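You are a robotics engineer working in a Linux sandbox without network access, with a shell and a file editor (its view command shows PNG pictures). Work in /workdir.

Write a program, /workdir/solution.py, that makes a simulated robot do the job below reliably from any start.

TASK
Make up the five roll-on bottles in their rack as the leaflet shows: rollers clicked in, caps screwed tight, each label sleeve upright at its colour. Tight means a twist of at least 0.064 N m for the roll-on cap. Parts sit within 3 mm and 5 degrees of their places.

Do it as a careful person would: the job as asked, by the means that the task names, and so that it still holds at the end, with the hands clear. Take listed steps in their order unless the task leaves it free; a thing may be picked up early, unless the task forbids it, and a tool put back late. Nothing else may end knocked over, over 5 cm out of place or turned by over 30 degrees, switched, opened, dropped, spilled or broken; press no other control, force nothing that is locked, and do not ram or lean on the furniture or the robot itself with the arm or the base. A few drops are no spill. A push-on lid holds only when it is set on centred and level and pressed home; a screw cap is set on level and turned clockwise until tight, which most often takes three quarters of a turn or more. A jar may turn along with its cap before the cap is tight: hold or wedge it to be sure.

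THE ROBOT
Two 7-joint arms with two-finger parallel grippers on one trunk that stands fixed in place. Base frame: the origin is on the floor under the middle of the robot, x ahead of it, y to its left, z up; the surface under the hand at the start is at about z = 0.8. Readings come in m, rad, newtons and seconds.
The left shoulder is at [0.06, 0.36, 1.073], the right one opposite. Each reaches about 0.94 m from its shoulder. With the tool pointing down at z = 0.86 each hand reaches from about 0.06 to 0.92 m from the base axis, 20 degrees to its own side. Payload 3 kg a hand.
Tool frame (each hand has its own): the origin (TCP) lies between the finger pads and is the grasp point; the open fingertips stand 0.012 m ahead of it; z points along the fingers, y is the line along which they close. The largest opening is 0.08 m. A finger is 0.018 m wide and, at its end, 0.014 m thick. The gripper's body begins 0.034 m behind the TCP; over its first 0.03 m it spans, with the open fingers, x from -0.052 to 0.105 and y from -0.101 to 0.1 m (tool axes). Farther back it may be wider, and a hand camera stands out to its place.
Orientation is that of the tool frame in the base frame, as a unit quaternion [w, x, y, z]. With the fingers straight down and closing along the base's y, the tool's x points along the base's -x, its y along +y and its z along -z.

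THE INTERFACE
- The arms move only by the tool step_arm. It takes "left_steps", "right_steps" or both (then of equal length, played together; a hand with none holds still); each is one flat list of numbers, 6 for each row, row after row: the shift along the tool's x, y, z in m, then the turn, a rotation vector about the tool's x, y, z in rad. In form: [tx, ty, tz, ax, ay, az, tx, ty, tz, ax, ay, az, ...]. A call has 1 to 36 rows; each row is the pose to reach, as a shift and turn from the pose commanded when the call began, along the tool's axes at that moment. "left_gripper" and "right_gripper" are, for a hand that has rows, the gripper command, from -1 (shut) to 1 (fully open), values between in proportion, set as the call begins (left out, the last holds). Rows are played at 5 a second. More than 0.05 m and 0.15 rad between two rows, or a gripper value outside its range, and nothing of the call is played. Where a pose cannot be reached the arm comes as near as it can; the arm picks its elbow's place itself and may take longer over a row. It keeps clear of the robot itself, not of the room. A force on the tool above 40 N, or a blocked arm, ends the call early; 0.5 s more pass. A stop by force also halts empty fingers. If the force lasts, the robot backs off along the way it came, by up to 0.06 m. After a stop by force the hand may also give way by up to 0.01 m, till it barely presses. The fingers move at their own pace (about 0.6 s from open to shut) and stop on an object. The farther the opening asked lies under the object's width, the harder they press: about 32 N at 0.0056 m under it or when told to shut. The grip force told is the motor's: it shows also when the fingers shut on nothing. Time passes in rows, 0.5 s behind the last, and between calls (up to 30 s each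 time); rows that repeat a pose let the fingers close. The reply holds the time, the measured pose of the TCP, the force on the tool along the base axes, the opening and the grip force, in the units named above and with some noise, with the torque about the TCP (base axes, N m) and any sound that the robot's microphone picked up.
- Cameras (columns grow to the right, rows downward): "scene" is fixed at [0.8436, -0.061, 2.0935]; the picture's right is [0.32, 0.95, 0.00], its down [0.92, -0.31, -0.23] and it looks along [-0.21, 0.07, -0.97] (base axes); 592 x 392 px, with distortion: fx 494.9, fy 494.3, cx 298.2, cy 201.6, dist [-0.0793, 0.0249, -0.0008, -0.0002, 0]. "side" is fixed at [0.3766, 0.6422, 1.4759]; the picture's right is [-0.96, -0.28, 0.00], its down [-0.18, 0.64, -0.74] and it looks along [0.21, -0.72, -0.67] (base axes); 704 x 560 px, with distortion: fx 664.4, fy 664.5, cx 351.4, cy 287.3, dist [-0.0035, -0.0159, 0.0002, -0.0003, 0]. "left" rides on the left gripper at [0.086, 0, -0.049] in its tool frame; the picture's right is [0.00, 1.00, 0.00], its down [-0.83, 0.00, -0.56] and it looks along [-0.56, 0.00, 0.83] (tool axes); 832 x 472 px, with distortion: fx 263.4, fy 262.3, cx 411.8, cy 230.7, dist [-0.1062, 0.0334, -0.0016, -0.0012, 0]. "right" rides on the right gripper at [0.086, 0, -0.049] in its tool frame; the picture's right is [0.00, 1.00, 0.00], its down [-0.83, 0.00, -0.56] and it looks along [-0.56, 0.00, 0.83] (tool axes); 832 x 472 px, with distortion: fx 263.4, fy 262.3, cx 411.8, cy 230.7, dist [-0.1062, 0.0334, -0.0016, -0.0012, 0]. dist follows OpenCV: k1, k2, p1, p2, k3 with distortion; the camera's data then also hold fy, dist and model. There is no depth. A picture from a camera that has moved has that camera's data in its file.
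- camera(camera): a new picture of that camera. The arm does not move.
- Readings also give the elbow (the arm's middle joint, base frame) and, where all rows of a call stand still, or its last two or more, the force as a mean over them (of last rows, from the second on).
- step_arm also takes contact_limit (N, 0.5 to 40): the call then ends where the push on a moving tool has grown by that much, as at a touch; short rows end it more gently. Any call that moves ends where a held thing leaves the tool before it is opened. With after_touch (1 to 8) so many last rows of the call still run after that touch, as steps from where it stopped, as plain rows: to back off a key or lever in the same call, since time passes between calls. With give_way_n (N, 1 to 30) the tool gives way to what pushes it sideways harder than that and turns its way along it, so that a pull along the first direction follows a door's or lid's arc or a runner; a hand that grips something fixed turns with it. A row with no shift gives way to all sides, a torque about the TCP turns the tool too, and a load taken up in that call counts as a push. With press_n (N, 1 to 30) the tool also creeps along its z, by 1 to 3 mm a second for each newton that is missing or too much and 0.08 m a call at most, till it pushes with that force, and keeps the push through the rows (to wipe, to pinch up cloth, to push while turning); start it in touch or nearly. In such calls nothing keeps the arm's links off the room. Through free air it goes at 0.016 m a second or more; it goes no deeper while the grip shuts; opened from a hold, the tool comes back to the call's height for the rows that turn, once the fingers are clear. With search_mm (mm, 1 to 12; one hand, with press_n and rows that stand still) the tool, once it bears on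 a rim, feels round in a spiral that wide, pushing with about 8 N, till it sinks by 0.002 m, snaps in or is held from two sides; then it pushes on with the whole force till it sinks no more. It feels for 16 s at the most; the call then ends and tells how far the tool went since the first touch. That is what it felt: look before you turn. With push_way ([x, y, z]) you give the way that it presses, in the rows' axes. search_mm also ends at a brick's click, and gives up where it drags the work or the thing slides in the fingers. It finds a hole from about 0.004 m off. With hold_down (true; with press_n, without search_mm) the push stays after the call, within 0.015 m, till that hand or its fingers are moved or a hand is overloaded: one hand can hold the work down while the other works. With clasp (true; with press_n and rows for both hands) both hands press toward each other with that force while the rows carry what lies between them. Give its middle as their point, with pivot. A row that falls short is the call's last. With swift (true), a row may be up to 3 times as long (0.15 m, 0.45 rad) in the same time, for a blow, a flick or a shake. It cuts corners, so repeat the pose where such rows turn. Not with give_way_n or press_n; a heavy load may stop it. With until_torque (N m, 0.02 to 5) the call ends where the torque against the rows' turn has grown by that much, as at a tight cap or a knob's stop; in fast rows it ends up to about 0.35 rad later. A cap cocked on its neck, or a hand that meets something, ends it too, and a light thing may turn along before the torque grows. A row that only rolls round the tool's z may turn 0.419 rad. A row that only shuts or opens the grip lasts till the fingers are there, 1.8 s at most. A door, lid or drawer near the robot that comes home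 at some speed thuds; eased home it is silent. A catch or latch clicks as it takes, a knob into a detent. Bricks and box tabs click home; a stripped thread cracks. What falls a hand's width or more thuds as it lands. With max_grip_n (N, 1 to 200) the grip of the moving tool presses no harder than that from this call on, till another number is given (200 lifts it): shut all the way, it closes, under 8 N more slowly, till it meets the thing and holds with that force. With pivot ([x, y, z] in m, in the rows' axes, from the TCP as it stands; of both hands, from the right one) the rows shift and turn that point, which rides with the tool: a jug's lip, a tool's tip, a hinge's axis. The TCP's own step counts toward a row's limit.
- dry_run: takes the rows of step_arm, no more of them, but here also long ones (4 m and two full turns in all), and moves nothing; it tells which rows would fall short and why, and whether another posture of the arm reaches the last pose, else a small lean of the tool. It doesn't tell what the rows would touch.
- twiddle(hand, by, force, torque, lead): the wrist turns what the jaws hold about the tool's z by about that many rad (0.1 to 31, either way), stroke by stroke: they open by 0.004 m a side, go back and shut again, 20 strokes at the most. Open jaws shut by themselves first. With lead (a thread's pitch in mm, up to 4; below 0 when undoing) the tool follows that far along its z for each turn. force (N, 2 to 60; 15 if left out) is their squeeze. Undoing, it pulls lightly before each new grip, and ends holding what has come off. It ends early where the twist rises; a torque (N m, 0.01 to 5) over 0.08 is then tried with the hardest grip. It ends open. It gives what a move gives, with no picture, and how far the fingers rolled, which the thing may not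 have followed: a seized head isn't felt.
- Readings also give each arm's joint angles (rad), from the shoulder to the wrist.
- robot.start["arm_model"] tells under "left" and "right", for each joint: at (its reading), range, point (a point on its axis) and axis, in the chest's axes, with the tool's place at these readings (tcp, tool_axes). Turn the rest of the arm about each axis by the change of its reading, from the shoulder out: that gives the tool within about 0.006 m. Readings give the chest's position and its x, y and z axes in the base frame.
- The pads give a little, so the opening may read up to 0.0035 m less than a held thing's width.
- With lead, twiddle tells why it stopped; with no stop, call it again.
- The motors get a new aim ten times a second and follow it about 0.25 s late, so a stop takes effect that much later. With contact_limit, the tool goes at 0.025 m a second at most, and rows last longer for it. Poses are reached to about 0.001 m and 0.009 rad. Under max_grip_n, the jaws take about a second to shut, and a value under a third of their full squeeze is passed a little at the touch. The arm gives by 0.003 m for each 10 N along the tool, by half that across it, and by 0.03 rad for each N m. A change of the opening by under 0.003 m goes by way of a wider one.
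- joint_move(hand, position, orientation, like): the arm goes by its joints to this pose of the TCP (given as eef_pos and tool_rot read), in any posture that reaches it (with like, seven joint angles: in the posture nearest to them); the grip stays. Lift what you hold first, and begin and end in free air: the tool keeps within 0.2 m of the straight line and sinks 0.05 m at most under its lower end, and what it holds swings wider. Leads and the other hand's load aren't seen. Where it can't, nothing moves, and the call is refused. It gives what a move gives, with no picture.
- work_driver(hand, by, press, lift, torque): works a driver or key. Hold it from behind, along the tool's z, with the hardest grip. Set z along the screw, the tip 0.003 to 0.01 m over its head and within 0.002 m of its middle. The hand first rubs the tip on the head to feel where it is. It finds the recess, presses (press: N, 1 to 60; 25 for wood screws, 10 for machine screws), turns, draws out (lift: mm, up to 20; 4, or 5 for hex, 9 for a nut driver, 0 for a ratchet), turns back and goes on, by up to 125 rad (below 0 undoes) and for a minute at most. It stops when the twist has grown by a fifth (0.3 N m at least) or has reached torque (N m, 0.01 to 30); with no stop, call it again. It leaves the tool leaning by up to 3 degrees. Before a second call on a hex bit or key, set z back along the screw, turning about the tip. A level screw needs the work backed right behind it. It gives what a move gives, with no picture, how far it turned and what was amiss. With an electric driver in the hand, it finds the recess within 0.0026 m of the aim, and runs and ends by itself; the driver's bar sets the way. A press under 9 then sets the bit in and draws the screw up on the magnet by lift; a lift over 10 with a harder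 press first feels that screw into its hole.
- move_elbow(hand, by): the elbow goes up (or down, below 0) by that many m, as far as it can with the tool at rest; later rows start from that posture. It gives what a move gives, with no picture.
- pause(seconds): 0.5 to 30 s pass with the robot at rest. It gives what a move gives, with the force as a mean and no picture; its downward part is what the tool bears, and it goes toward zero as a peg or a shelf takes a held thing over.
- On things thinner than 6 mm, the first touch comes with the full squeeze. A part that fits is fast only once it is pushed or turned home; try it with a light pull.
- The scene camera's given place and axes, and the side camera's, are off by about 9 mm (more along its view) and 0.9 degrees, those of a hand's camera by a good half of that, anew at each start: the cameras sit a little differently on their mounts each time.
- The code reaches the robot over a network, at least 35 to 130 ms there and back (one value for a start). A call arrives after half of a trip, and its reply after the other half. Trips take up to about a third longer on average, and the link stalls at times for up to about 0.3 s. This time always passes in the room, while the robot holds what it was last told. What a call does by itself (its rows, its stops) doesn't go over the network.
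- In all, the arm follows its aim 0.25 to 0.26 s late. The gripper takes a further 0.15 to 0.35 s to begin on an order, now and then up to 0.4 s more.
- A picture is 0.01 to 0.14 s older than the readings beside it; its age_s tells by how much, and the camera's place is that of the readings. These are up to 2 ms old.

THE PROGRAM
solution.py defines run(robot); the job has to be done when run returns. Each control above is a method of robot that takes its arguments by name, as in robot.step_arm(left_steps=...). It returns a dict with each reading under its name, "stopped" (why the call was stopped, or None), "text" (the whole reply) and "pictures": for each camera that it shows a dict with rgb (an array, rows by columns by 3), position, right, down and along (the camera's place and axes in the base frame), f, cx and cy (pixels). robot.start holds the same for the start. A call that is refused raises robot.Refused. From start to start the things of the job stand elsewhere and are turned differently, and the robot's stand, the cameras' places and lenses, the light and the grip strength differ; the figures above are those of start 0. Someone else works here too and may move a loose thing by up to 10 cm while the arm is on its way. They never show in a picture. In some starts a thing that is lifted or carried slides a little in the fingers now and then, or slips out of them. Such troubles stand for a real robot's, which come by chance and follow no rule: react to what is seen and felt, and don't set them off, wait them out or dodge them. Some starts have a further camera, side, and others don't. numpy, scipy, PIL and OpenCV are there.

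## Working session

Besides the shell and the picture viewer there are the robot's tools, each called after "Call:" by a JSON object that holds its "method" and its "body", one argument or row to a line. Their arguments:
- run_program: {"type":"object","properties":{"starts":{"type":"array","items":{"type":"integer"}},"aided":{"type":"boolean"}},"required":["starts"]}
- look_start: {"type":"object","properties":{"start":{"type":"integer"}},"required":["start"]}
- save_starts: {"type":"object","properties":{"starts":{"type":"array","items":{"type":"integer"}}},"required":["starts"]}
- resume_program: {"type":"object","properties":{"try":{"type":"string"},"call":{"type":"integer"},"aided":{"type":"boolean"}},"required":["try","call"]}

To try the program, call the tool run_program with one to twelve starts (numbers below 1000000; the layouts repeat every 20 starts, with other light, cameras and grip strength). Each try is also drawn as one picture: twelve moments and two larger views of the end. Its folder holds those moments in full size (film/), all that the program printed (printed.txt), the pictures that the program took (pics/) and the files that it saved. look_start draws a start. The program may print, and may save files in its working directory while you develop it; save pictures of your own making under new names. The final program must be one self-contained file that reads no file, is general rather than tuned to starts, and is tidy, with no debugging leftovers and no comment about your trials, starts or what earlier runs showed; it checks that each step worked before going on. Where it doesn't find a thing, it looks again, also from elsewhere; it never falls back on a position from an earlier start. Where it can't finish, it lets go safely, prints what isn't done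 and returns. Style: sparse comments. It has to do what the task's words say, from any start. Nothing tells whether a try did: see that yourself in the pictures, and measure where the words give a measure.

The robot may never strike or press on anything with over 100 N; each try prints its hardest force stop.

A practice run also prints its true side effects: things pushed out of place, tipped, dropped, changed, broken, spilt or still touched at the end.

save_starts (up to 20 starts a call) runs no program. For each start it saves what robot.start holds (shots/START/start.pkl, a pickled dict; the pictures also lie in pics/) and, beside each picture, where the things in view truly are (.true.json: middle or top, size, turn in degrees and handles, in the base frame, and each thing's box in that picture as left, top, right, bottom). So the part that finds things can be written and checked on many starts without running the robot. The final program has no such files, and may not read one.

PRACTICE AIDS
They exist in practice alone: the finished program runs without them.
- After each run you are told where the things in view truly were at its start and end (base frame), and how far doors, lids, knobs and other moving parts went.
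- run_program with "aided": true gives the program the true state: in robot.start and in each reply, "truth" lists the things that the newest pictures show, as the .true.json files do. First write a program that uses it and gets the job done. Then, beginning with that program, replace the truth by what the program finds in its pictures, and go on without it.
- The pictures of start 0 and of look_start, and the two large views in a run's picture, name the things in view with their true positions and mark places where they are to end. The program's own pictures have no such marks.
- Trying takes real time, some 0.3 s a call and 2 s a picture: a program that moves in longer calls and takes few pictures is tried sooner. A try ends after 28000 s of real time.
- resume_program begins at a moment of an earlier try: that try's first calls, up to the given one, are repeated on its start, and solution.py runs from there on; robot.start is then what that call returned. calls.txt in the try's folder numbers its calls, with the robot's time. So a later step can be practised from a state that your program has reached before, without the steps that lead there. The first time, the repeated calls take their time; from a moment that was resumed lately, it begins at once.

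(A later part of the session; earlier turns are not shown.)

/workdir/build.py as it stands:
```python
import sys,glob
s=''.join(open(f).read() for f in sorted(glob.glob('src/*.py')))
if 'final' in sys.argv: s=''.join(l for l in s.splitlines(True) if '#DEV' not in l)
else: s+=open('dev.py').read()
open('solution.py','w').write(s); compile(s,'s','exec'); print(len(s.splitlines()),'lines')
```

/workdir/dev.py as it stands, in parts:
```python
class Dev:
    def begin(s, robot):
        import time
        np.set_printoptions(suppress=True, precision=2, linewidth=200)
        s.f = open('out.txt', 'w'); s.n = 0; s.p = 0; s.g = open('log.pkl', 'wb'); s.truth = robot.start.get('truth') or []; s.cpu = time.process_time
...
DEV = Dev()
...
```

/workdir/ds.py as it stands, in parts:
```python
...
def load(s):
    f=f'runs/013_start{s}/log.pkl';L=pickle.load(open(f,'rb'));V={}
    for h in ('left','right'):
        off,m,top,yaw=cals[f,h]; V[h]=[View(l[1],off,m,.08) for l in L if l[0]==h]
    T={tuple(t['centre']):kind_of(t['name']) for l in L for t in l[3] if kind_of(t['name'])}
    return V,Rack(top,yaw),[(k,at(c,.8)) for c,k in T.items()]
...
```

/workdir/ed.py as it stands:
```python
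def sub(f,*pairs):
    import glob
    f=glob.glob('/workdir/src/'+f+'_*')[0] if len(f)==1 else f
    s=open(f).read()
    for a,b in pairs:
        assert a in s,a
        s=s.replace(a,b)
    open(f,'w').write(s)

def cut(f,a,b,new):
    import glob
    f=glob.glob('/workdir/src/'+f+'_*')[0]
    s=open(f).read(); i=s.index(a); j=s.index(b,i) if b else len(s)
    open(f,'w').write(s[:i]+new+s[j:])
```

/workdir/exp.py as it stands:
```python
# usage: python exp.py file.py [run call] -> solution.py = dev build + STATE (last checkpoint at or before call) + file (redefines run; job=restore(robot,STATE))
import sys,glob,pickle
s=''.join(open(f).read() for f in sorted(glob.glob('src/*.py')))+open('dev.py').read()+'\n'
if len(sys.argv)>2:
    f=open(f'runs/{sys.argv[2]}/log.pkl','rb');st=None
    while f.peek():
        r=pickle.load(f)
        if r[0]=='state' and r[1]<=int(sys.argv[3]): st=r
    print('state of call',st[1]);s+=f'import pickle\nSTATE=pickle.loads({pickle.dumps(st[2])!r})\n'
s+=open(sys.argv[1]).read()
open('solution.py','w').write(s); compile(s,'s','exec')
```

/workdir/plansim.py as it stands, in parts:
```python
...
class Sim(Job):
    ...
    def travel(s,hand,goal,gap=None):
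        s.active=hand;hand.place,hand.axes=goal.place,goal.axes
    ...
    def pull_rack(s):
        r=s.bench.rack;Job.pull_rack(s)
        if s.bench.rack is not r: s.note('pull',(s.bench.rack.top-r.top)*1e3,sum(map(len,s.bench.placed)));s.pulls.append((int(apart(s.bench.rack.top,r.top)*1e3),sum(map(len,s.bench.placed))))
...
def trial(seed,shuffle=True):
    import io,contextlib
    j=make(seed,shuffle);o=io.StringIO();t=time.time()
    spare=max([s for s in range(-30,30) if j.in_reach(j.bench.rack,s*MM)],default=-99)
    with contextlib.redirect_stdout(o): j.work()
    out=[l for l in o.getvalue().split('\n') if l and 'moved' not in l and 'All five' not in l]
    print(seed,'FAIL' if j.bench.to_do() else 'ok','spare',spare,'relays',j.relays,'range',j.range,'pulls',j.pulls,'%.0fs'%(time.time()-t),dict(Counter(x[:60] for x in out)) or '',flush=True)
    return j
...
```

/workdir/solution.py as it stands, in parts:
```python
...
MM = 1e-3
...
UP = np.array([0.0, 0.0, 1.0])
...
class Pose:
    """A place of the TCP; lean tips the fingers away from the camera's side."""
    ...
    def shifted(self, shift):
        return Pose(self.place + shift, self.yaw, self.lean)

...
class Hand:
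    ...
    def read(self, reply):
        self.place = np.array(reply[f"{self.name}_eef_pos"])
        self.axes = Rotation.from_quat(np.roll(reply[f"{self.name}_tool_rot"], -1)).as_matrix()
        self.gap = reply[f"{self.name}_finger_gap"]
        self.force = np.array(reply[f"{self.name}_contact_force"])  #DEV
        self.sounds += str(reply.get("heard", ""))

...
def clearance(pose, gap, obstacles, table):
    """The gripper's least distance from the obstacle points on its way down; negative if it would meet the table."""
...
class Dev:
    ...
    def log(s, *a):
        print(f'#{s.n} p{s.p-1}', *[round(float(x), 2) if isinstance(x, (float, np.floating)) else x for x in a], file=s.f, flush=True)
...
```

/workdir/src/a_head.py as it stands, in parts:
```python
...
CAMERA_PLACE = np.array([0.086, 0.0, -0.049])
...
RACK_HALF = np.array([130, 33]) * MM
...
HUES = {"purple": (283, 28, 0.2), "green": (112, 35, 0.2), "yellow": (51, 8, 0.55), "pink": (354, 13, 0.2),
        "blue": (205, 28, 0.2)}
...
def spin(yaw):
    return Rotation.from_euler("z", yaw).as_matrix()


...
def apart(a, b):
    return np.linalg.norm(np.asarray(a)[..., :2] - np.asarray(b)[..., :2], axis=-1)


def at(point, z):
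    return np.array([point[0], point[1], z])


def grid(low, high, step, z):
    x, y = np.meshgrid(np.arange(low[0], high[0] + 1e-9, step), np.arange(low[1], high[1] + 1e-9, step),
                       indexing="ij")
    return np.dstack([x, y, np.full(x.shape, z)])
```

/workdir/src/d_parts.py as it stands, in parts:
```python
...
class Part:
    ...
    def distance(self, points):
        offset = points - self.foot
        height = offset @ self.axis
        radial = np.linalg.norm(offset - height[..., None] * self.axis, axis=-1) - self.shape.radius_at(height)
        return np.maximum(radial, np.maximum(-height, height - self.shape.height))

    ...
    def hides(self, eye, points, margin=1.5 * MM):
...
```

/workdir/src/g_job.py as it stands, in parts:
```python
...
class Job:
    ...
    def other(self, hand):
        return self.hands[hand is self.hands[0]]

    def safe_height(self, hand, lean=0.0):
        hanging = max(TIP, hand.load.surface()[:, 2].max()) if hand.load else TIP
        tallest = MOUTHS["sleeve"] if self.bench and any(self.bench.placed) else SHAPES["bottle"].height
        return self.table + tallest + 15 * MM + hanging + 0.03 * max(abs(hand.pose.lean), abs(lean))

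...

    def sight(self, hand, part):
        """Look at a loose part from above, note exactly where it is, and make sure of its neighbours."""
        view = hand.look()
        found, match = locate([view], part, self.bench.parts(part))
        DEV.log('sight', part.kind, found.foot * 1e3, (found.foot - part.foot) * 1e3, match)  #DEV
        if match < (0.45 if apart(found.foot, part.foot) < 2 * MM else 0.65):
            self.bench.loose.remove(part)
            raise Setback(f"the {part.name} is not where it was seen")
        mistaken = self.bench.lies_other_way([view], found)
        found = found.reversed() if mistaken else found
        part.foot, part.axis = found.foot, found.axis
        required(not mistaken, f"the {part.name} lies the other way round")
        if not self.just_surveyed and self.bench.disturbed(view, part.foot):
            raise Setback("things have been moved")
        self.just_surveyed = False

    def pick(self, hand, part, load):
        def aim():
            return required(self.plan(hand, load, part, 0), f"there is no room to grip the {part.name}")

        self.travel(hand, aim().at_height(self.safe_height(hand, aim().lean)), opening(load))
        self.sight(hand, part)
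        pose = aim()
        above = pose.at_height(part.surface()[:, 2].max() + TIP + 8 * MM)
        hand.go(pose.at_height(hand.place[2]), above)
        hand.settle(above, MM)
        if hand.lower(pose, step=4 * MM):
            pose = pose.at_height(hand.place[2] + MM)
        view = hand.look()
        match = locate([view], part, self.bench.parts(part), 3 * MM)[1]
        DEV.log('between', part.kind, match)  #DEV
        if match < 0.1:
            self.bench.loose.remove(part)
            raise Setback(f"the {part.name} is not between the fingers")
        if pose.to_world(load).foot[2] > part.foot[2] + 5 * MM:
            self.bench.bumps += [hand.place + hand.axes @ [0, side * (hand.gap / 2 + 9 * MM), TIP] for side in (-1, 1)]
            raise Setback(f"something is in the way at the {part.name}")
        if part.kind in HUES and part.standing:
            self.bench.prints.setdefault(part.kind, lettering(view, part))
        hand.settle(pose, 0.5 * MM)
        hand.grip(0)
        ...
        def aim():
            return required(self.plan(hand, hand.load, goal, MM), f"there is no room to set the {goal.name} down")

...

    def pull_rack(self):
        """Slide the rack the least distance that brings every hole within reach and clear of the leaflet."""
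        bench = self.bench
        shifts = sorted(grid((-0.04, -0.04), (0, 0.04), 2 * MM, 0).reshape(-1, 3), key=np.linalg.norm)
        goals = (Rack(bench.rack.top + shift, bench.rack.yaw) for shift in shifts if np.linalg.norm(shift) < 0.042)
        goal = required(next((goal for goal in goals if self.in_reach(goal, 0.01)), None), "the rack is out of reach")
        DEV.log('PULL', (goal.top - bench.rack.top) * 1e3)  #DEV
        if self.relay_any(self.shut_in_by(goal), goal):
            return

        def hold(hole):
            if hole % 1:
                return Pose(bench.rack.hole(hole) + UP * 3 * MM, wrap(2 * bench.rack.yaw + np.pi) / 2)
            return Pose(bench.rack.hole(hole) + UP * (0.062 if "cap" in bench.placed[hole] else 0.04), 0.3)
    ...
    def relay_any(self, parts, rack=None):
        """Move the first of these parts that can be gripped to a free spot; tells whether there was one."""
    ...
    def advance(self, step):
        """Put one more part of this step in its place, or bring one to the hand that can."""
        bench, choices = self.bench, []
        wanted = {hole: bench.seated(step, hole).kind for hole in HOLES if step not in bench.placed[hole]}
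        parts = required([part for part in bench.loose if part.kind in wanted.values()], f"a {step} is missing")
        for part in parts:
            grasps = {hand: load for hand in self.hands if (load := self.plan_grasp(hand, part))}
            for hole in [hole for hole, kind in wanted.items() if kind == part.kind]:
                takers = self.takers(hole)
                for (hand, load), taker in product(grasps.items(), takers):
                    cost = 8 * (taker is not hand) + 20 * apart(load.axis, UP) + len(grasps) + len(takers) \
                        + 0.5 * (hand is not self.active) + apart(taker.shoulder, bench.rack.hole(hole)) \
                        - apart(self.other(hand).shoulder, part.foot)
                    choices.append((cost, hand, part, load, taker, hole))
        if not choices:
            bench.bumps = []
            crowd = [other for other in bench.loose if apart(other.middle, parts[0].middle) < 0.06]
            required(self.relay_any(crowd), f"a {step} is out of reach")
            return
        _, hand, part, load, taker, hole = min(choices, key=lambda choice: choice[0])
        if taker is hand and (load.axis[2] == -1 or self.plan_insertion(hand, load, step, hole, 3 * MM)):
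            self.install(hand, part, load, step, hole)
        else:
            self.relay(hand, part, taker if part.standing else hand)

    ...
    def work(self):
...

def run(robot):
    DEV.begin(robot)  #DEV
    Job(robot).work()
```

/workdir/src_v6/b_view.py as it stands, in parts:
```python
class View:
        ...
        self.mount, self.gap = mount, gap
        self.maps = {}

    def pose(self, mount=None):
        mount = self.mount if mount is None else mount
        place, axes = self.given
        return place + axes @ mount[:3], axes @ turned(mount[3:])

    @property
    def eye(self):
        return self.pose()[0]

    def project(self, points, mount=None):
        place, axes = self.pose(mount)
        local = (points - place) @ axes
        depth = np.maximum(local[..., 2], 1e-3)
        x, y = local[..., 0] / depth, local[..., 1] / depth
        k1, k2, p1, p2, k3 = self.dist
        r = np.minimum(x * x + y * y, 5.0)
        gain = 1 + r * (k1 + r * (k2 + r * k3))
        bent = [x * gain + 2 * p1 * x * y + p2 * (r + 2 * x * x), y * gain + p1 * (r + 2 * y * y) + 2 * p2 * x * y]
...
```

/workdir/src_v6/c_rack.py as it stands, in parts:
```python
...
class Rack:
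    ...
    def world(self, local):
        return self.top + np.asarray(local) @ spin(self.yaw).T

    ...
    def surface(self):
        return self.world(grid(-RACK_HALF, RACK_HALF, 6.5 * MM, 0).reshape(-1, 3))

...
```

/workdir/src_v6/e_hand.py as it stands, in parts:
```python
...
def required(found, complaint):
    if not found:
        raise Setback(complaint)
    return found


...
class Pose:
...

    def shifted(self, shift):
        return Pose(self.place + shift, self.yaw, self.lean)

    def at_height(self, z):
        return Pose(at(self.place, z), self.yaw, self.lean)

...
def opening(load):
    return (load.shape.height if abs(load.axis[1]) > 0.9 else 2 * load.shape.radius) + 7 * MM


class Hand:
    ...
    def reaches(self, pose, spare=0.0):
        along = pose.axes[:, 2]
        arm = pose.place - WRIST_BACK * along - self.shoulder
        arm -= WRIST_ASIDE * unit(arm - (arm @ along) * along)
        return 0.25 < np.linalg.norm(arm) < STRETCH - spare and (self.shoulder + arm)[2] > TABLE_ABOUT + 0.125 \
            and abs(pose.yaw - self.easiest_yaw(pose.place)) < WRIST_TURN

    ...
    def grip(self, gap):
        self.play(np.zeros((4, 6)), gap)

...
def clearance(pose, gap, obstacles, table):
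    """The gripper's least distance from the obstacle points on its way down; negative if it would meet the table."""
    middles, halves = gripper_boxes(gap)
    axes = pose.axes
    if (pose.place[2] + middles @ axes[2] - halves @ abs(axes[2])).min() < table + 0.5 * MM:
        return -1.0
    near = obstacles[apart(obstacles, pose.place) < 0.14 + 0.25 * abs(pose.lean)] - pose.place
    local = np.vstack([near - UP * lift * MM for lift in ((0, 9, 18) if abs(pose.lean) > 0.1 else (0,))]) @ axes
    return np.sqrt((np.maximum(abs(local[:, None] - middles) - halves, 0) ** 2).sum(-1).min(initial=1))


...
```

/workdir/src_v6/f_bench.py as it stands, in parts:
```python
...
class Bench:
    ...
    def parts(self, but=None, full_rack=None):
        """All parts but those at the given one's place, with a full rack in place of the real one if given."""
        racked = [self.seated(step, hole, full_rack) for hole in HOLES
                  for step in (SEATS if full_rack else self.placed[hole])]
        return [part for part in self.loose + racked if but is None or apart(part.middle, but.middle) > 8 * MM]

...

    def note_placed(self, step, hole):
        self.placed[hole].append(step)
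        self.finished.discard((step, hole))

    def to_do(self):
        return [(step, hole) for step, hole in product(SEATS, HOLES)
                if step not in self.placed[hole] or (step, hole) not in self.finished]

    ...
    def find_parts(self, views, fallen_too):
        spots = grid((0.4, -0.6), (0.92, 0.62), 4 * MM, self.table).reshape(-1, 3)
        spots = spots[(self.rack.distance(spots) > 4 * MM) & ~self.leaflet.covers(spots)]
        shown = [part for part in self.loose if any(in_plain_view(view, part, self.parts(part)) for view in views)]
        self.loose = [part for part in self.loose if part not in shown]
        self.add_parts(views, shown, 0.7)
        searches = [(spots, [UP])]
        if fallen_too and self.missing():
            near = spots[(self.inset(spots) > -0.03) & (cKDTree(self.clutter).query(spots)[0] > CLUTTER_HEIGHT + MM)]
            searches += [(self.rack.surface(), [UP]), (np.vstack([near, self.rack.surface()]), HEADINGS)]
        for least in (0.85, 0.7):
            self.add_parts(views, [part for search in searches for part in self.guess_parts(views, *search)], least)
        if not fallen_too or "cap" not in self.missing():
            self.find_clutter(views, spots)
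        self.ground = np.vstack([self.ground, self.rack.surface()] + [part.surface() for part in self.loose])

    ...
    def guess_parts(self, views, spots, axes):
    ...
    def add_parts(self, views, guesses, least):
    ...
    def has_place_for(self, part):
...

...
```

View /workdir/tmp/w.png

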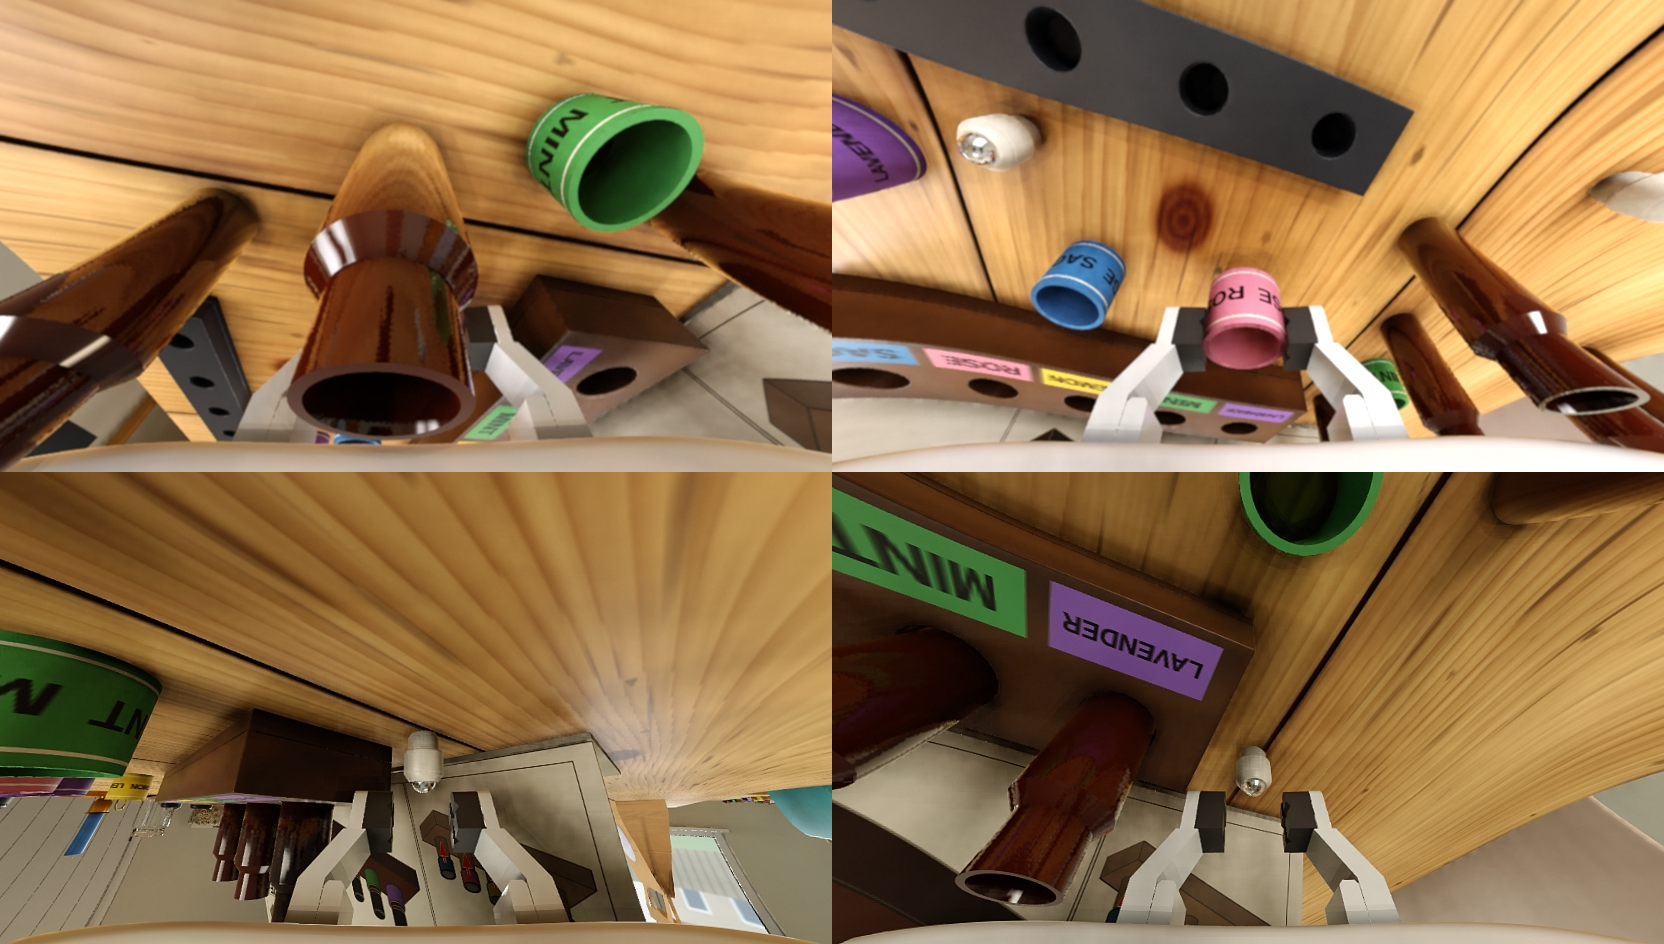

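```bash
cd /workdir && sed -n 1,40p src/c_rack.py; ./show.sh 028_start76 62 62 200 | grep -E "found bottle"; ./show.sh 028_start76 37 37 200 | grep -E "found bottle"; python build.py; python - <<'EOF'
import pickle,numpy as np
exec(open('solution.py').read())
np.set_printoptions(suppress=True,precision=1)
def state(run,call):
    f=open(f'runs/{run}/log.pkl','rb');st=None
    while f.peek():
        r=pickle.load(f)
        if r[0]=='state' and r[1]<=call: st=r[2]
    return st
for call,pose in ((97,Pose(np.array([753.9,255.4,836.5])*MM,-.73,.55)),(168,Pose(np.array([753.1,255.1,839.8])*MM,.42,0))):
    s=state('028_start79',call); rack=Rack(**s['rack'])
    print(rack.top*1e3,np.degrees(rack.yaw),[round(clearance(pose.shifted(UP*dz*MM),.0228,rack.surface(),.8)*1e3,1) for dz in (0,-4,-8,-12,-16,-19)])
s=state('028_start76',70)
print([(p['kind'],(p['foot']*1e3).round()) for p in s['loose'] if p['kind']=='bottle'])
EOF
```

```text
def rack_contours():
    """Edge points of the holes and labels on the rack's top, their normals toward the brighter side, their hole."""
    rows = []
    for hole in HOLES:
        x = (hole - 2) * HOLE_PITCH
        for angle in np.arange(20) * np.pi / 10:
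            c, s = np.cos(angle), np.sin(angle)
            rows.append([x + HOLE_RADIUS * c, HOLE_ROW + HOLE_RADIUS * s, 0, c, s, 0, hole])
        for side in (-1, 1):
            for t in np.linspace(-0.88, 0.88, 12):
                rows.append([x + t * LABEL_HALF[0], LABEL_ROW + side * LABEL_HALF[1], 0.35 * MM, 0, -side, 0, -1])
            for t in (-0.8, -0.65, -0.5, 0.5, 0.65, 0.8):
                rows.append([x + side * LABEL_HALF[0], LABEL_ROW + t * LABEL_HALF[1], 0.35 * MM, -side, 0, 0, -1])
    rows = np.array(rows)
    return rows[:, :3], rows[:, 3:6], rows[:, 6]


RACK_POINTS, RACK_NORMALS, RACK_POINT_HOLE = rack_contours()
LABEL_SPOTS = np.array([[[(hole - 2) * HOLE_PITCH + x * MM, LABEL_ROW + y * MM, 0]
                         for x in (-17, 0, 17) for y in (-5.5, 5.5)] for hole in HOLES])
BODY_SPOTS = np.array([[x * HOLE_PITCH / 2, y * MM, 0] for x in range(-5, 6) for y in (-4, 10, 24)])


@dataclass
class Rack:
    top: np.ndarray
    yaw: float

    def world(self, local):
        return self.top + np.asarray(local) @ spin(self.yaw).T

    def hole(self, index):
        return self.world([(index - 2) * HOLE_PITCH, HOLE_ROW, 0])

    def surface(self):
        return self.world(grid(-RACK_HALF, RACK_HALF, 6.5 * MM, 0).reshape(-1, 3))

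    def flipped(self):
        return Rack(self.world([0, 2 * LABEL_ROW, 0]), wrap(self.yaw + np.pi))

#62 p25 found bottle [687.11 427.49 800.1 ] [0. 0. 1.] 0.7 0.83
#62 p25 found bottle [679.36 363.12 800.1 ] [0. 0. 1.] 0.7 0.79
#62 p25 found bottle [794.14 284.47 800.1 ] [0. 0. 1.] 0.7 0.79
#62 p25 found bottle [693.39 277.06 800.1 ] [0. 0. 1.] 0.7 0.7
#62 p25 found bottle [635.24 245.88 800.1 ] [0. 0. 1.] 0.7 0.65
#62 p25 found bottle [693.43 277.06 800.1 ] [0. 0. 1.] 0.85 0.75
#62 p25 found bottle [635.26 245.86 800.1 ] [0. 0. 1.] 0.85 0.65
#62 p25 found bottle [635.24 245.88 800.1 ] [0. 0. 1.] 0.85 0.65
#62 p25 found bottle [678.05 -578.72 800.1 ] [0. 0. 1.] 0.85 0.51
#62 p25 found bottle [693.43 277.06 800.1 ] [0. 0. 1.] 0.7 0.75
#62 p25 found bottle [635.26 245.86 800.1 ] [0. 0. 1.] 0.7 0.65
#62 p25 found bottle [635.24 245.88 800.1 ] [0. 0. 1.] 0.7 0.65
#62 p25 found bottle [678.05 -578.72 800.1 ] [0. 0. 1.] 0.7 0.51
#37 p15 found bottle [793.7 284.14 800.1 ] [0. 0. 1.] 0.85 1.02
#37 p15 found bottle [692.96 277.11 800.1 ] [0. 0. 1.] 0.85 0.9
#37 p15 found bottle [686.85 427.54 800.1 ] [0. 0. 1.] 0.85 0.86
#37 p15 found bottle [635.71 245.94 800.1 ] [0. 0. 1.] 0.85 0.84
#37 p15 found bottle [679.86 363.17 800.1 ] [0. 0. 1.] 0.85 0.83
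#37 p15 found bottle [679.86 363.17 800.1 ] [0. 0. 1.] 0.85 0.83
#37 p15 found bottle [525.16 -518.89 800.1 ] [0. 0. 1.] 0.85 0.53
#37 p15 found bottle [745.09 212.47 800.1 ] [0. 0. 1.] 0.85 0.48
#37 p15 found bottle [517.89 -487.11 800.1 ] [0. 0. 1.] 0.85 0.49
#37 p15 found bottle [757.23 240.38 800.1 ] [0. 0. 1.] 0.85 0.59
#37 p15 found bottle [635.71 245.94 800.1 ] [0. 0. 1.] 0.7 0.84
#37 p15 found bottle [679.83 363.18 800.1 ] [0. 0. 1.] 0.7 0.84
1568 lines
[728.4  99.9 828.1] 270.1308198584475 [np.float64(1.4), np.float64(0.0), np.float64(0.9), np.float64(0.0), np.float64(0.4), np.float64(0.5)]
[727.5  98.4 828.1] 270.3341257162266 [np.float64(0.6), np.float64(0.6), np.float64(0.6), np.float64(0.6), np.float64(0.6), np.float64(0.0)]
[('bottle', array([687., 427., 800.])), ('bottle', array([679., 363., 800.])), ('bottle', array([794., 284., 800.])), ('bottle', array([693., 277., 800.]))]
```

```bash
cd /workdir && python - <<'EOF'
exec(open('ed.py').read())
sub('c',("return self.world(grid(-RACK_HALF, RACK_HALF, 6.5 * MM, 0).reshape(-1, 3))","return self.world(np.mgrid[-1:1:45j, -1:1:12j, :1].reshape(3, -1).T * [*RACK_HALF, 0])"))
sub('e',("""    def shifted(self, shift):""","""    @property
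    def eye(self):
        return self.place + self.axes @ CAMERA_PLACE

    def shifted(self, shift):"""),
    ("for lift in ((0, 9, 18) if abs(pose.lean) > 0.1 else (0,))]) @ axes","for lift in (range(0, 21, 5) if abs(pose.lean) > 0.1 else (0,))]) @ axes"))
sub('f',("""self.guess_parts(views, *search)], least)
""","""self.guess_parts(views, *search)], least)
        self.add_parts(views, [part for part in shown if self.has_place_for(part)], 0.5)
"""),
("""    def note_placed(self""","""    def hides(self, eye, part):
        return any(other.hides(eye, part.surface()).mean() > 0.3 for other in self.parts(part))

    def note_placed(self"""))
sub('g',("""        self.travel(hand, aim().at_height(self.safe_height(hand, aim().lean)), opening(load))
        self.sight(hand, part)
""","""        self.travel(hand, self.vantage(hand, part, aim()), opening(load))
        self.sight(hand, part)
"""),
("""    def sight(self, hand, part):""","""    def vantage(self, hand, part, grip):
        \"\"\"The pose over a grip, turned aside if a taller neighbour would hide the part from the camera.\"\"\"
        place = at(grip.place, self.safe_height(hand, grip.lean))
        poses = [Pose(place, grip.yaw + turn, grip.lean) for turn in (0, 0.6, -0.6, 1.2, -1.2)]
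        clear = (pose for pose in poses if hand.reaches(pose, -0.01) and not self.bench.hides(pose.eye, part))
        return next(clear, poses[0])

    def sight(self, hand, part):"""),
("        if match < 0.1:\n","        if match < 0.1 and not self.bench.hides(view.eye, part):\n"))
EOF
python build.py && python lint.py; cat plansim.py; sed -n 1,121p src/b_view.py
```

```text
1583 lines
unused globals {'run', 'restore', 'hole', 'SLEEVE'}
unused attrs {'__init__', 'cpu'}
unknown attrs set()
long lines [1549, 1551, 1557, 1560, 1561, 1565, 1566, 1567, 1568, 1569, 1578, 1580]
import sys,copy
exec(open('ds.py').read())
DEV.quiet=True;DEV.checkpoint=lambda j:None
def first_state(run):
    f=open(glob.glob(f'runs/{run}')[0]+'/log.pkl','rb')
    while True:
        r=pickle.load(f)
        if r[0]=='state': return r[2]
RUNS={0:'016_start20',1:'021_start21',2:'023_start22',3:'020_start23',4:'023_start64',5:'023_start45',6:'016_start46',7:'023_start27',8:'023_start28',9:'021_start49',10:'021_start50',11:'020_start31',12:'016_start52',13:'023_start33',14:'020_start34',15:'016_start35',16:'020_start36',17:'023_start37',18:'021_start38',19:'023_start39'}
class Sim(Job):
    def note(s,*a): s.trace.append(' '.join(map(str,a)))
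    def travel(s,hand,goal,gap=None):
        s.active=hand;hand.place,hand.axes=goal.place,goal.axes
    def rise(s,hand): pass
    def survey(s): s.just_surveyed=True
    def park(s,h): pass
    def pick(s,hand,part,load):
        s.just_surveyed=False
        s.travel(hand,required(s.plan(hand,load,part,0),'no room to grip'))
        s.picks+=1
        if s.picks in s.moves and shove(s.bench,part,s.rng): s.note('moved',part.kind,part.foot);raise Setback('moved')
        hand.load=load;s.bench.loose.remove(part)
    def set_down(s,hand,goal):
        required(s.plan(hand,hand.load,goal,MM),'no room to set down');hand.load=None;s.bench.loose.append(goal);s.relays+=1;s.note('relay',goal.kind,goal.foot)
    def insert(s,hand,step,hole): s.travel(hand,required(s.plan_insertion(hand,hand.load,step,hole),f'no room to put in {step} {hole}'))
    def finish(s,hand,step,hole,just_placed=False):
        if step=='cap':
            seat=s.bench.seated(step,hole)
            free=lambda y:s.has_room(hand,Pose(seat.along(CAP_GRIP),y),opening(seat),seat)
            r=sum(next((k for k in range(17) if not free(d*.1*(k+1))),17) for d in (1,-1));s.range=min(s.range,r)
            required(r>3,'no room to turn')
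            s.bench.rack=Rack(s.bench.rack.top+unit(at(seat.foot-hand.shoulder,0))*.9*MM,s.bench.rack.yaw)
        s.bench.finished.add((step,hole))
    def pull_rack(s):
        r=s.bench.rack;Job.pull_rack(s)
        if s.bench.rack is not r: s.note('pull',(s.bench.rack.top-r.top)*1e3,sum(map(len,s.bench.placed)));s.pulls.append((int(apart(s.bench.rack.top,r.top)*1e3),sum(map(len,s.bench.placed))))
Hand.play=lambda s,*a,**k:None
Hand.go=Hand.settle=Hand.look=lambda s,*a,**k:None
Bench.find_rack=lambda s,v:True
def fits(b,p,gap):
    return b.rack.distance(p.foot)>p.shape.radius+gap and b.leaflet.distance(p.foot)>.04 and (not len(b.clutter) or apart(b.clutter,p.foot).min()>p.shape.radius-MM) and all(apart(o.foot,p.foot)>o.shape.radius+p.shape.radius+gap for o in b.loose if o is not p)
def shove(b,p,rng):
    old=p.foot
    for _ in range(100):
        p.foot=old+spin(rng.uniform(0,7))[:,0]*rng.uniform(.04,.1)
        if fits(b,p,GAP) and b.inset([p.foot])[0]>-.1 and p.foot[0]>b.clutter[:,0].min()-.02:
            b.ground=np.vstack([b.ground,p.surface()]);return True
    p.foot=old
GAP=3*MM
def make(seed,shuffle):
    rng=np.random.default_rng(seed);b=bench_of(first_state(RUNS[seed%20]));b.placed=[[] for _ in HOLES];b.finished=set()
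    for kind in b.missing():
        p=Part(kind,b.loose[0].foot);b.loose.append(p);shove(b,p,rng)
    if shuffle:
        for p in b.loose*2:
            old=p.foot
            for _ in range(50):
                p.foot=old+at(rng.uniform(-.06,.06,2),0)
                if fits(b,p,18*MM) and b.inset([p.foot])[0]>0: break
            else: p.foot=old
    if shuffle and seed%3==0:
        for _ in range(200):
            r=Rack(b.rack.top+spin(rng.uniform(0,7))[:,0]*rng.uniform(.04,.1),b.rack.yaw)
            if all(r.distance(p.foot)>p.shape.radius+GAP for p in b.loose) and min(b.leaflet.distance(q) for q in r.surface())>3*MM:
                b.rack=r;b.ground=np.vstack([b.ground,r.surface()]);break
    j=Sim(FakeRobot());j.bench=b;j.trace=[];j.rng=rng;j.picks=j.relays=0;j.range=99;j.pulls=[];j.moves=set(rng.integers(1,21,2)) if shuffle else ()
    return j
def trial(seed,shuffle=True):
    import io,contextlib
    j=make(seed,shuffle);o=io.StringIO();t=time.time()
    spare=max([s for s in range(-30,30) if j.in_reach(j.bench.rack,s*MM)],default=-99)
    with contextlib.redirect_stdout(o): j.work()
    out=[l for l in o.getvalue().split('\n') if l and 'moved' not in l and 'All five' not in l]
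    print(seed,'FAIL' if j.bench.to_do() else 'ok','spare',spare,'relays',j.relays,'range',j.range,'pulls',j.pulls,'%.0fs'%(time.time()-t),dict(Counter(x[:60] for x in out)) or '',flush=True)
    return j
if len(sys.argv)>2:
    for seed in range(int(sys.argv[1]),int(sys.argv[2])): trial(seed,seed>=20)
class View:
    """A picture from a hand camera; mount holds the six corrections to that camera's given pose."""

    def __init__(self, picture, offset, mount, gap):
        self.rgb = np.ascontiguousarray(picture["rgb"], np.uint8)
        self.focal = np.array([picture["f"], picture.get("fy", picture["f"])])
        self.middle = np.array([picture["cx"], picture["cy"]])
        self.dist = np.array(picture.get("dist", np.zeros(5)), float)
        u, _, vt = np.linalg.svd(np.array([picture["right"], picture["down"], picture["along"]]).T)
        self.given = np.array(picture["position"]) + offset, u @ vt
        self.mount, self.gap = mount, gap
        self.maps = {}

    def pose(self, mount=None):
        mount = self.mount if mount is None else mount
        place, axes = self.given
        return place + axes @ mount[:3], axes @ turned(mount[3:])

    @property
    def eye(self):
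        return self.pose()[0]

    def project(self, points, mount=None):
        place, axes = self.pose(mount)
        local = (points - place) @ axes
        depth = np.maximum(local[..., 2], 1e-3)
        x, y = local[..., 0] / depth, local[..., 1] / depth
        k1, k2, p1, p2, k3 = self.dist
        r = np.minimum(x * x + y * y, 5.0)
        gain = 1 + r * (k1 + r * (k2 + r * k3))
        bent = [x * gain + 2 * p1 * x * y + p2 * (r + 2 * x * x), y * gain + p1 * (r + 2 * y * y) + 2 * p2 * x * y]
        return np.stack(bent, -1) * self.focal + self.middle

    def sample(self, name, pixels):
        if name not in self.maps:
            self.maps[name] = self.draw(name)
        flat = np.clip(pixels, -9, 9999).reshape(-1, 2).astype(np.float32)
        block = np.pad(flat, ((0, 1024 - len(flat) % 1024), (0, 0))).reshape(-1, 1024, 2)
        image = self.maps[name]
        values = cv2.remap(image, block, None, cv2.INTER_CUBIC if name == "rgb" else cv2.INTER_LINEAR)
        values = values.reshape(-1, *image.shape[2:])[:len(flat)].reshape(*pixels.shape[:-1], *image.shape[2:])
        return values / np.float32(1 if name == "rgb" else 255)

    def draw(self, name):
        if name == "rgb":
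            return self.rgb
        if name == "detail":
            shade = 255 * np.log(self.rgb.mean(2, dtype=np.float32) + 20)
            return cv2.GaussianBlur(shade, (0, 0), 1.5) - cv2.GaussianBlur(shade, (0, 0), 8)
        return (255 * (self.free_of_gripper() if name == "free" else likeness(self.rgb, name))).astype(np.uint8)

    def free_of_gripper(self):
        place, axes = self.given
        tool = axes @ CAMERA_AXES.T
        mask = np.zeros(self.rgb.shape[:2], np.float32)
        palm = self.project(place + tool @ ([0.022, 0, -0.032] - CAMERA_PLACE))
        mask[4:min(int(palm[1]), len(mask) - 4), 4:-4] = 1
        tip, root = [(2, 14), (17, 14), (2, -10), (21, -10)], [(3, -8), (21, -5), (33, -20), (33, -40), (8, -40)]
        for side, section in product((-1, 1), (tip, root)):
            corners = np.array([[x, side * (self.gap / 2 / MM + y), z] for y, z in section for x in (-12, 12)]) * MM
            hull = cv2.convexHull(self.project(place + (corners - CAMERA_PLACE) @ tool.T).round().astype(np.int32))
            cv2.fillConvexPoly(mask, hull, 0)
        return mask

    def shows(self, points, parts=()):
        """Which points lie in the picture, hidden neither by the gripper nor by the given parts."""
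        seen = self.sample("free", self.project(points)) > 0.5
        for part in parts:
            seen &= ~part.hides(self.eye, points)
        return seen

    def across(self, points, tangents, outward):
        """Pixels of contour points and the outward normals of the contour there."""
        pixels = self.project(points)
        along = unit(self.project(points + tangents * 1e-4) - pixels)
        normals = np.stack([-along[..., 1], along[..., 0]], -1)
        sign = ((self.project(points + outward * 1e-4) - pixels) * normals).sum(-1, keepdims=True)
        return pixels, np.where(sign < 0, -normals, normals)

    def edges(self, pixels, normals, reach, brighter=False):
        """The strongest nearby edge along each normal: its pixel and whether there is one."""
        steps = np.arange(-reach - 2, reach + 2.01, 0.25)
        colours = self.sample("rgb", pixels[:, None] + steps[:, None] * normals[:, None])
        slope = gaussian_filter1d(colours, 2.5, axis=1, order=1) * 4
        strength = slope.mean(2) if brighter else np.sqrt((slope ** 2).mean(2))
        inner = strength[:, 8:-8]
        peaks = (inner >= strength[:, 7:-9]) & (inner >= strength[:, 9:-7])
        best = (inner * peaks * np.exp(-(steps[8:-8] / reach) ** 2)).argmax(1) + 8
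        before, peak, after = (strength[np.arange(len(best)), best + k] for k in (-1, 0, 1))
        shift = steps[best] + 0.25 * np.clip(0.5 * (before - after) / (before - 2 * peak + after - 1e-6), -1, 1)
        return pixels + shift[:, None] * normals, (peak > 2.5) & (peak >= before) & (peak >= after)


def likeness(rgb, name):
    """How much each pixel looks like the named material, from 0 to 1."""
    hue, saturation, value = cv2.split(cv2.cvtColor(rgb.astype(np.float32) / 255, cv2.COLOR_RGB2HSV))

    def relative(channel):
        small = cv2.resize(channel, None, fx=1 / 8, fy=1 / 8, interpolation=cv2.INTER_AREA)
        around = cv2.medianBlur((small * 255).astype(np.uint8), 15)
        return channel * 255 / (cv2.resize(around, channel.shape[::-1]) + 1.0)

    if name in HUES:
        middle, width, vivid = HUES[name]
        like = ramp(abs((hue - middle + 180) % 360 - 180), 1.4 * width, 0.8 * width) * \
            ramp(saturation - 0.15 * (value > 0.97), vivid - 0.12, vivid)
    elif name == "roller":
        like = np.maximum(ramp(relative(saturation), 0.8, 0.55), ramp(saturation, 0.35, 0.25)) * ramp(value, 0.2, 0.35)
    elif name == "bottle":
        like = np.maximum(ramp(value, 0.7, 0.5), ramp(relative(value), 0.85, 0.65))
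        like *= ramp(saturation, 0.55, 0.72) * ramp(abs(hue - 13), 20, 13)
    elif name == "cap":
        like = np.maximum(ramp(value, 0.45, 0.3), ramp(relative(value), 0.7, 0.5))
        like *= np.maximum(ramp(saturation, 0.9, 0.75), ramp(value, 0.14, 0.08))
    elif name == "grey":
        like = ramp(value, 0.65, 0.5) * np.maximum(ramp(saturation, 0.55, 0.4), ramp(value, 0.14, 0.08))
    else:
        like = ramp(value, 0.6, 0.4)
    return like.astype(np.float32)
```

```bash
cd /workdir && nproc && python - <<'EOF'
exec(open('ed.py').read())
sub('g',("""        shifts = sorted(grid((-0.04, -0.04), (0, 0.04), 2 * MM, 0).reshape(-1, 3), key=np.linalg.norm)
        goals = (Rack(bench.rack.top + shift, bench.rack.yaw) for shift in shifts if np.linalg.norm(shift) < 0.042)
""","""        shifts = sorted(grid((-0.06, -0.03), (0, 0.03), 2 * MM, 0).reshape(-1, 3), key=np.linalg.norm)
        goals = (Rack(bench.rack.top + shift, bench.rack.yaw) for shift in shifts)
"""))
sub('plansim.py',("required(r>3,","required(r>5,"))
EOF
python build.py; cat > tmp/dead.py <<'EOF'
import sys
seeds=list(map(int,sys.argv[1:]));sys.argv=sys.argv[:1]
exec(open('plansim.py').read())
for seed in seeds:
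    j=trial(seed);b=j.bench
    if b.to_do():
        step=b.to_do()[0][0]
        for p in b.loose:
            if p.kind==step or (step=='sleeve' and p.kind in HUES):
                print('   ',p.kind,(p.foot*1e3).round(),'rack local',(((p.foot-b.rack.top)@spin(b.rack.yaw))*1e3).round(),'rackdist %.0f leaflet %.0f clutter %.0f'%(b.rack.distance(p.foot)*1e3,b.leaflet.distance(p.foot)*1e3,apart(b.clutter,p.foot).min()*1e3),'sh',[round(float(apart(h.shoulder,p.foot)),3) for h in j.hands],[(o.kind,int(apart(o.foot,p.foot)*1e3)) for o in b.loose if o is not p and apart(o.foot,p.foot)<.06],j.trace[-2:])
EOF
for s in "303 357 315" "394 402" "435 438" "453 462"; do (python - $s < tmp/dead.py > "tmp/dead_${s// /_}.txt" 2>&1 &) ; done; sleep 240; cat tmp/dead_*.txt
```

```text
2
1583 lines
303 ok spare -99 relays 4 range 30 pulls [(43, 0)] 36s 
357 ok spare -99 relays 2 range 30 pulls [(42, 0)] 20s 
315 FAIL spare 29 relays 0 range 28 pulls [] 149s {'Setback: a cap is out of reach.': 7, 'Not done: cap at blue, sleeve at purple, sleeve at green, sl': 1}
    cap [ 723. -136.  800.] rack local [-150.  -12.  -28.] rackdist 20 leaflet 60 clutter 93 sh [0.828, 0.7] [] ['moved bottle [0.6  0.26 0.8 ]', 'moved roller [0.62 0.16 0.8 ]']
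394 FAIL spare 29 relays 1 range 28 pulls [] 207s {'Setback: a sleeve is out of reach.': 7, 'Not done: sleeve at yellow': 1}
435 FAIL spare 29 relays 0 range 29 pulls [] 132s {'Setback: a cap is out of reach.': 7, 'Not done: cap at pink, sleeve at purple, sleeve at green, sl': 1}
    cap [ 740. -150.  800.] rack local [-151.   -4.  -28.] rackdist 21 leaflet 42 clutter 97 sh [0.85, 0.711] [] ['moved bottle [0.61 0.14 0.8 ]']
438 FAIL spare -2 relays 0 range 99 pulls [(11, 0)] 105s {'Setback: a roller is out of reach.': 7, 'Not done: roller at pink, cap at purple, cap at green, cap a': 1}
    roller [754. 210. 800.] rack local [-138.   -6.  -28.] rackdist 8 leaflet 99 clutter 172 sh [0.71, 0.898] [] ['pull [-10.   6.   0.] 0']
453 FAIL spare 24 relays 1 range 99 pulls [] 174s {'Setback: a roller is out of reach.': 7, 'Not done: roller at yellow, cap at purple, cap at green, cap': 1}
```

```bash
cd /workdir && pkill -f "python - " ; python - <<'EOF'
exec(open('ed.py').read())
sub('g',('''    def pull_rack(self):
        """Slide the rack the least distance that brings every hole within reach and clear of the leaflet."""
''','''    def pull_rack(self, cramped=()):
        """Slide the rack the least distance that brings every hole within reach and gives the cramped parts room."""
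'''),
("""        goals = (Rack(bench.rack.top + shift, bench.rack.yaw) for shift in shifts)
""","""        goals = (Rack(bench.rack.top + shift, bench.rack.yaw) for shift in shifts)
        goals = (goal for goal in goals if all(goal.distance(part.middle) > 0.045 for part in cramped))
"""),
("""            required(self.relay_any(crowd), f"a {step} is out of reach")
""","""            if not self.relay_any(crowd):
                required(bench.rack.distance(parts[0].middle) < 0.04, f"a {step} is out of reach")
                self.pull_rack(parts[:1])
"""))
sub('plansim.py',("def pull_rack(s):\n        r=s.bench.rack;Job.pull_rack(s)","def pull_rack(s,*a):\n        r=s.bench.rack;Job.pull_rack(s,*a)"))
EOF
python build.py; rm tmp/dead_*.txt; for s in "315 394 402" "435 438 453 462"; do (python -u - $s < tmp/dead.py > "tmp/dead_${s// /_}.txt" 2>&1 &) ; done; sleep 200; cat tmp/dead_*.txt
```

```text
1586 lines
315 ok spare 29 relays 1 range 27 pulls [(26, 14)] 68s 
394 ok spare 29 relays 1 range 28 pulls [(28, 19)] 49s 
402 ok spare 25 relays 2 range 23 pulls [(22, 14)] 33s 
435 ok spare 29 relays 0 range 28 pulls [(24, 14)] 52s 
438 FAIL spare -2 relays 0 range 99 pulls [(11, 0)] 53s {'Setback: the rack is out of reach.': 7, 'Not done: roller at pink, cap at purple, cap at green, cap a': 1}
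    roller [754. 210. 800.] rack local [-138.   -6.  -28.] rackdist 8 leaflet 99 clutter 172 sh [0.71, 0.898] [] ['pull [-10.   6.   0.] 0']
453 ok spare 24 relays 2 range 28 pulls [(45, 9)] 43s 
462 FAIL spare 27 relays 0 range 99 pulls [] 32s {'Setback: a bottle is out of reach.': 6, 'Not done: bottle at pink, roller at purple, roller at green,': 1}
    bottle [ 545. -106.  812.] rack local [  27. -170.  -16.] rackdist 137 leaflet 239 clutter 14 sh [0.672, 0.548] [] ['moved bottle [ 0.55 -0.11  0.81]']
```

```bash
cd /workdir && python - <<'EOF'
exec(open('ed.py').read())
sub('g',("grid((-0.06, -0.03), (0, 0.03), 2 * MM, 0)","grid((-0.06, -0.04), (0, 0.04), 2 * MM, 0)"))
import json
F=[json.load(open(f'runs/031_start{s}/pics/000_left.json')) for s in (71,73,74,76)]
print(F[0].keys())
K=[(f['f'],f['cx'],f['cy']) for f in F]
open('tmp/e7.py','w').write(f'''

def run(robot):
    global CAP_PRESS, CAP_GRIP
    DEV.begin(robot)
    p = robot.start['pictures']['left']
    if min(np.abs(np.subtract({K}, (p['f'], p['cx'], p['cy']))).sum(1)) < 0.05:
        CAP_PRESS, CAP_GRIP = 24, 28.5 * MM
        print('STRESS')
    Job(robot).work()
''')
EOF
python exp.py tmp/e7.py
```

```text
dict_keys(['position', 'right', 'down', 'along', 'f', 'cx', 'cy', 'fy', 'dist', 'model', 'age_s'])
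```

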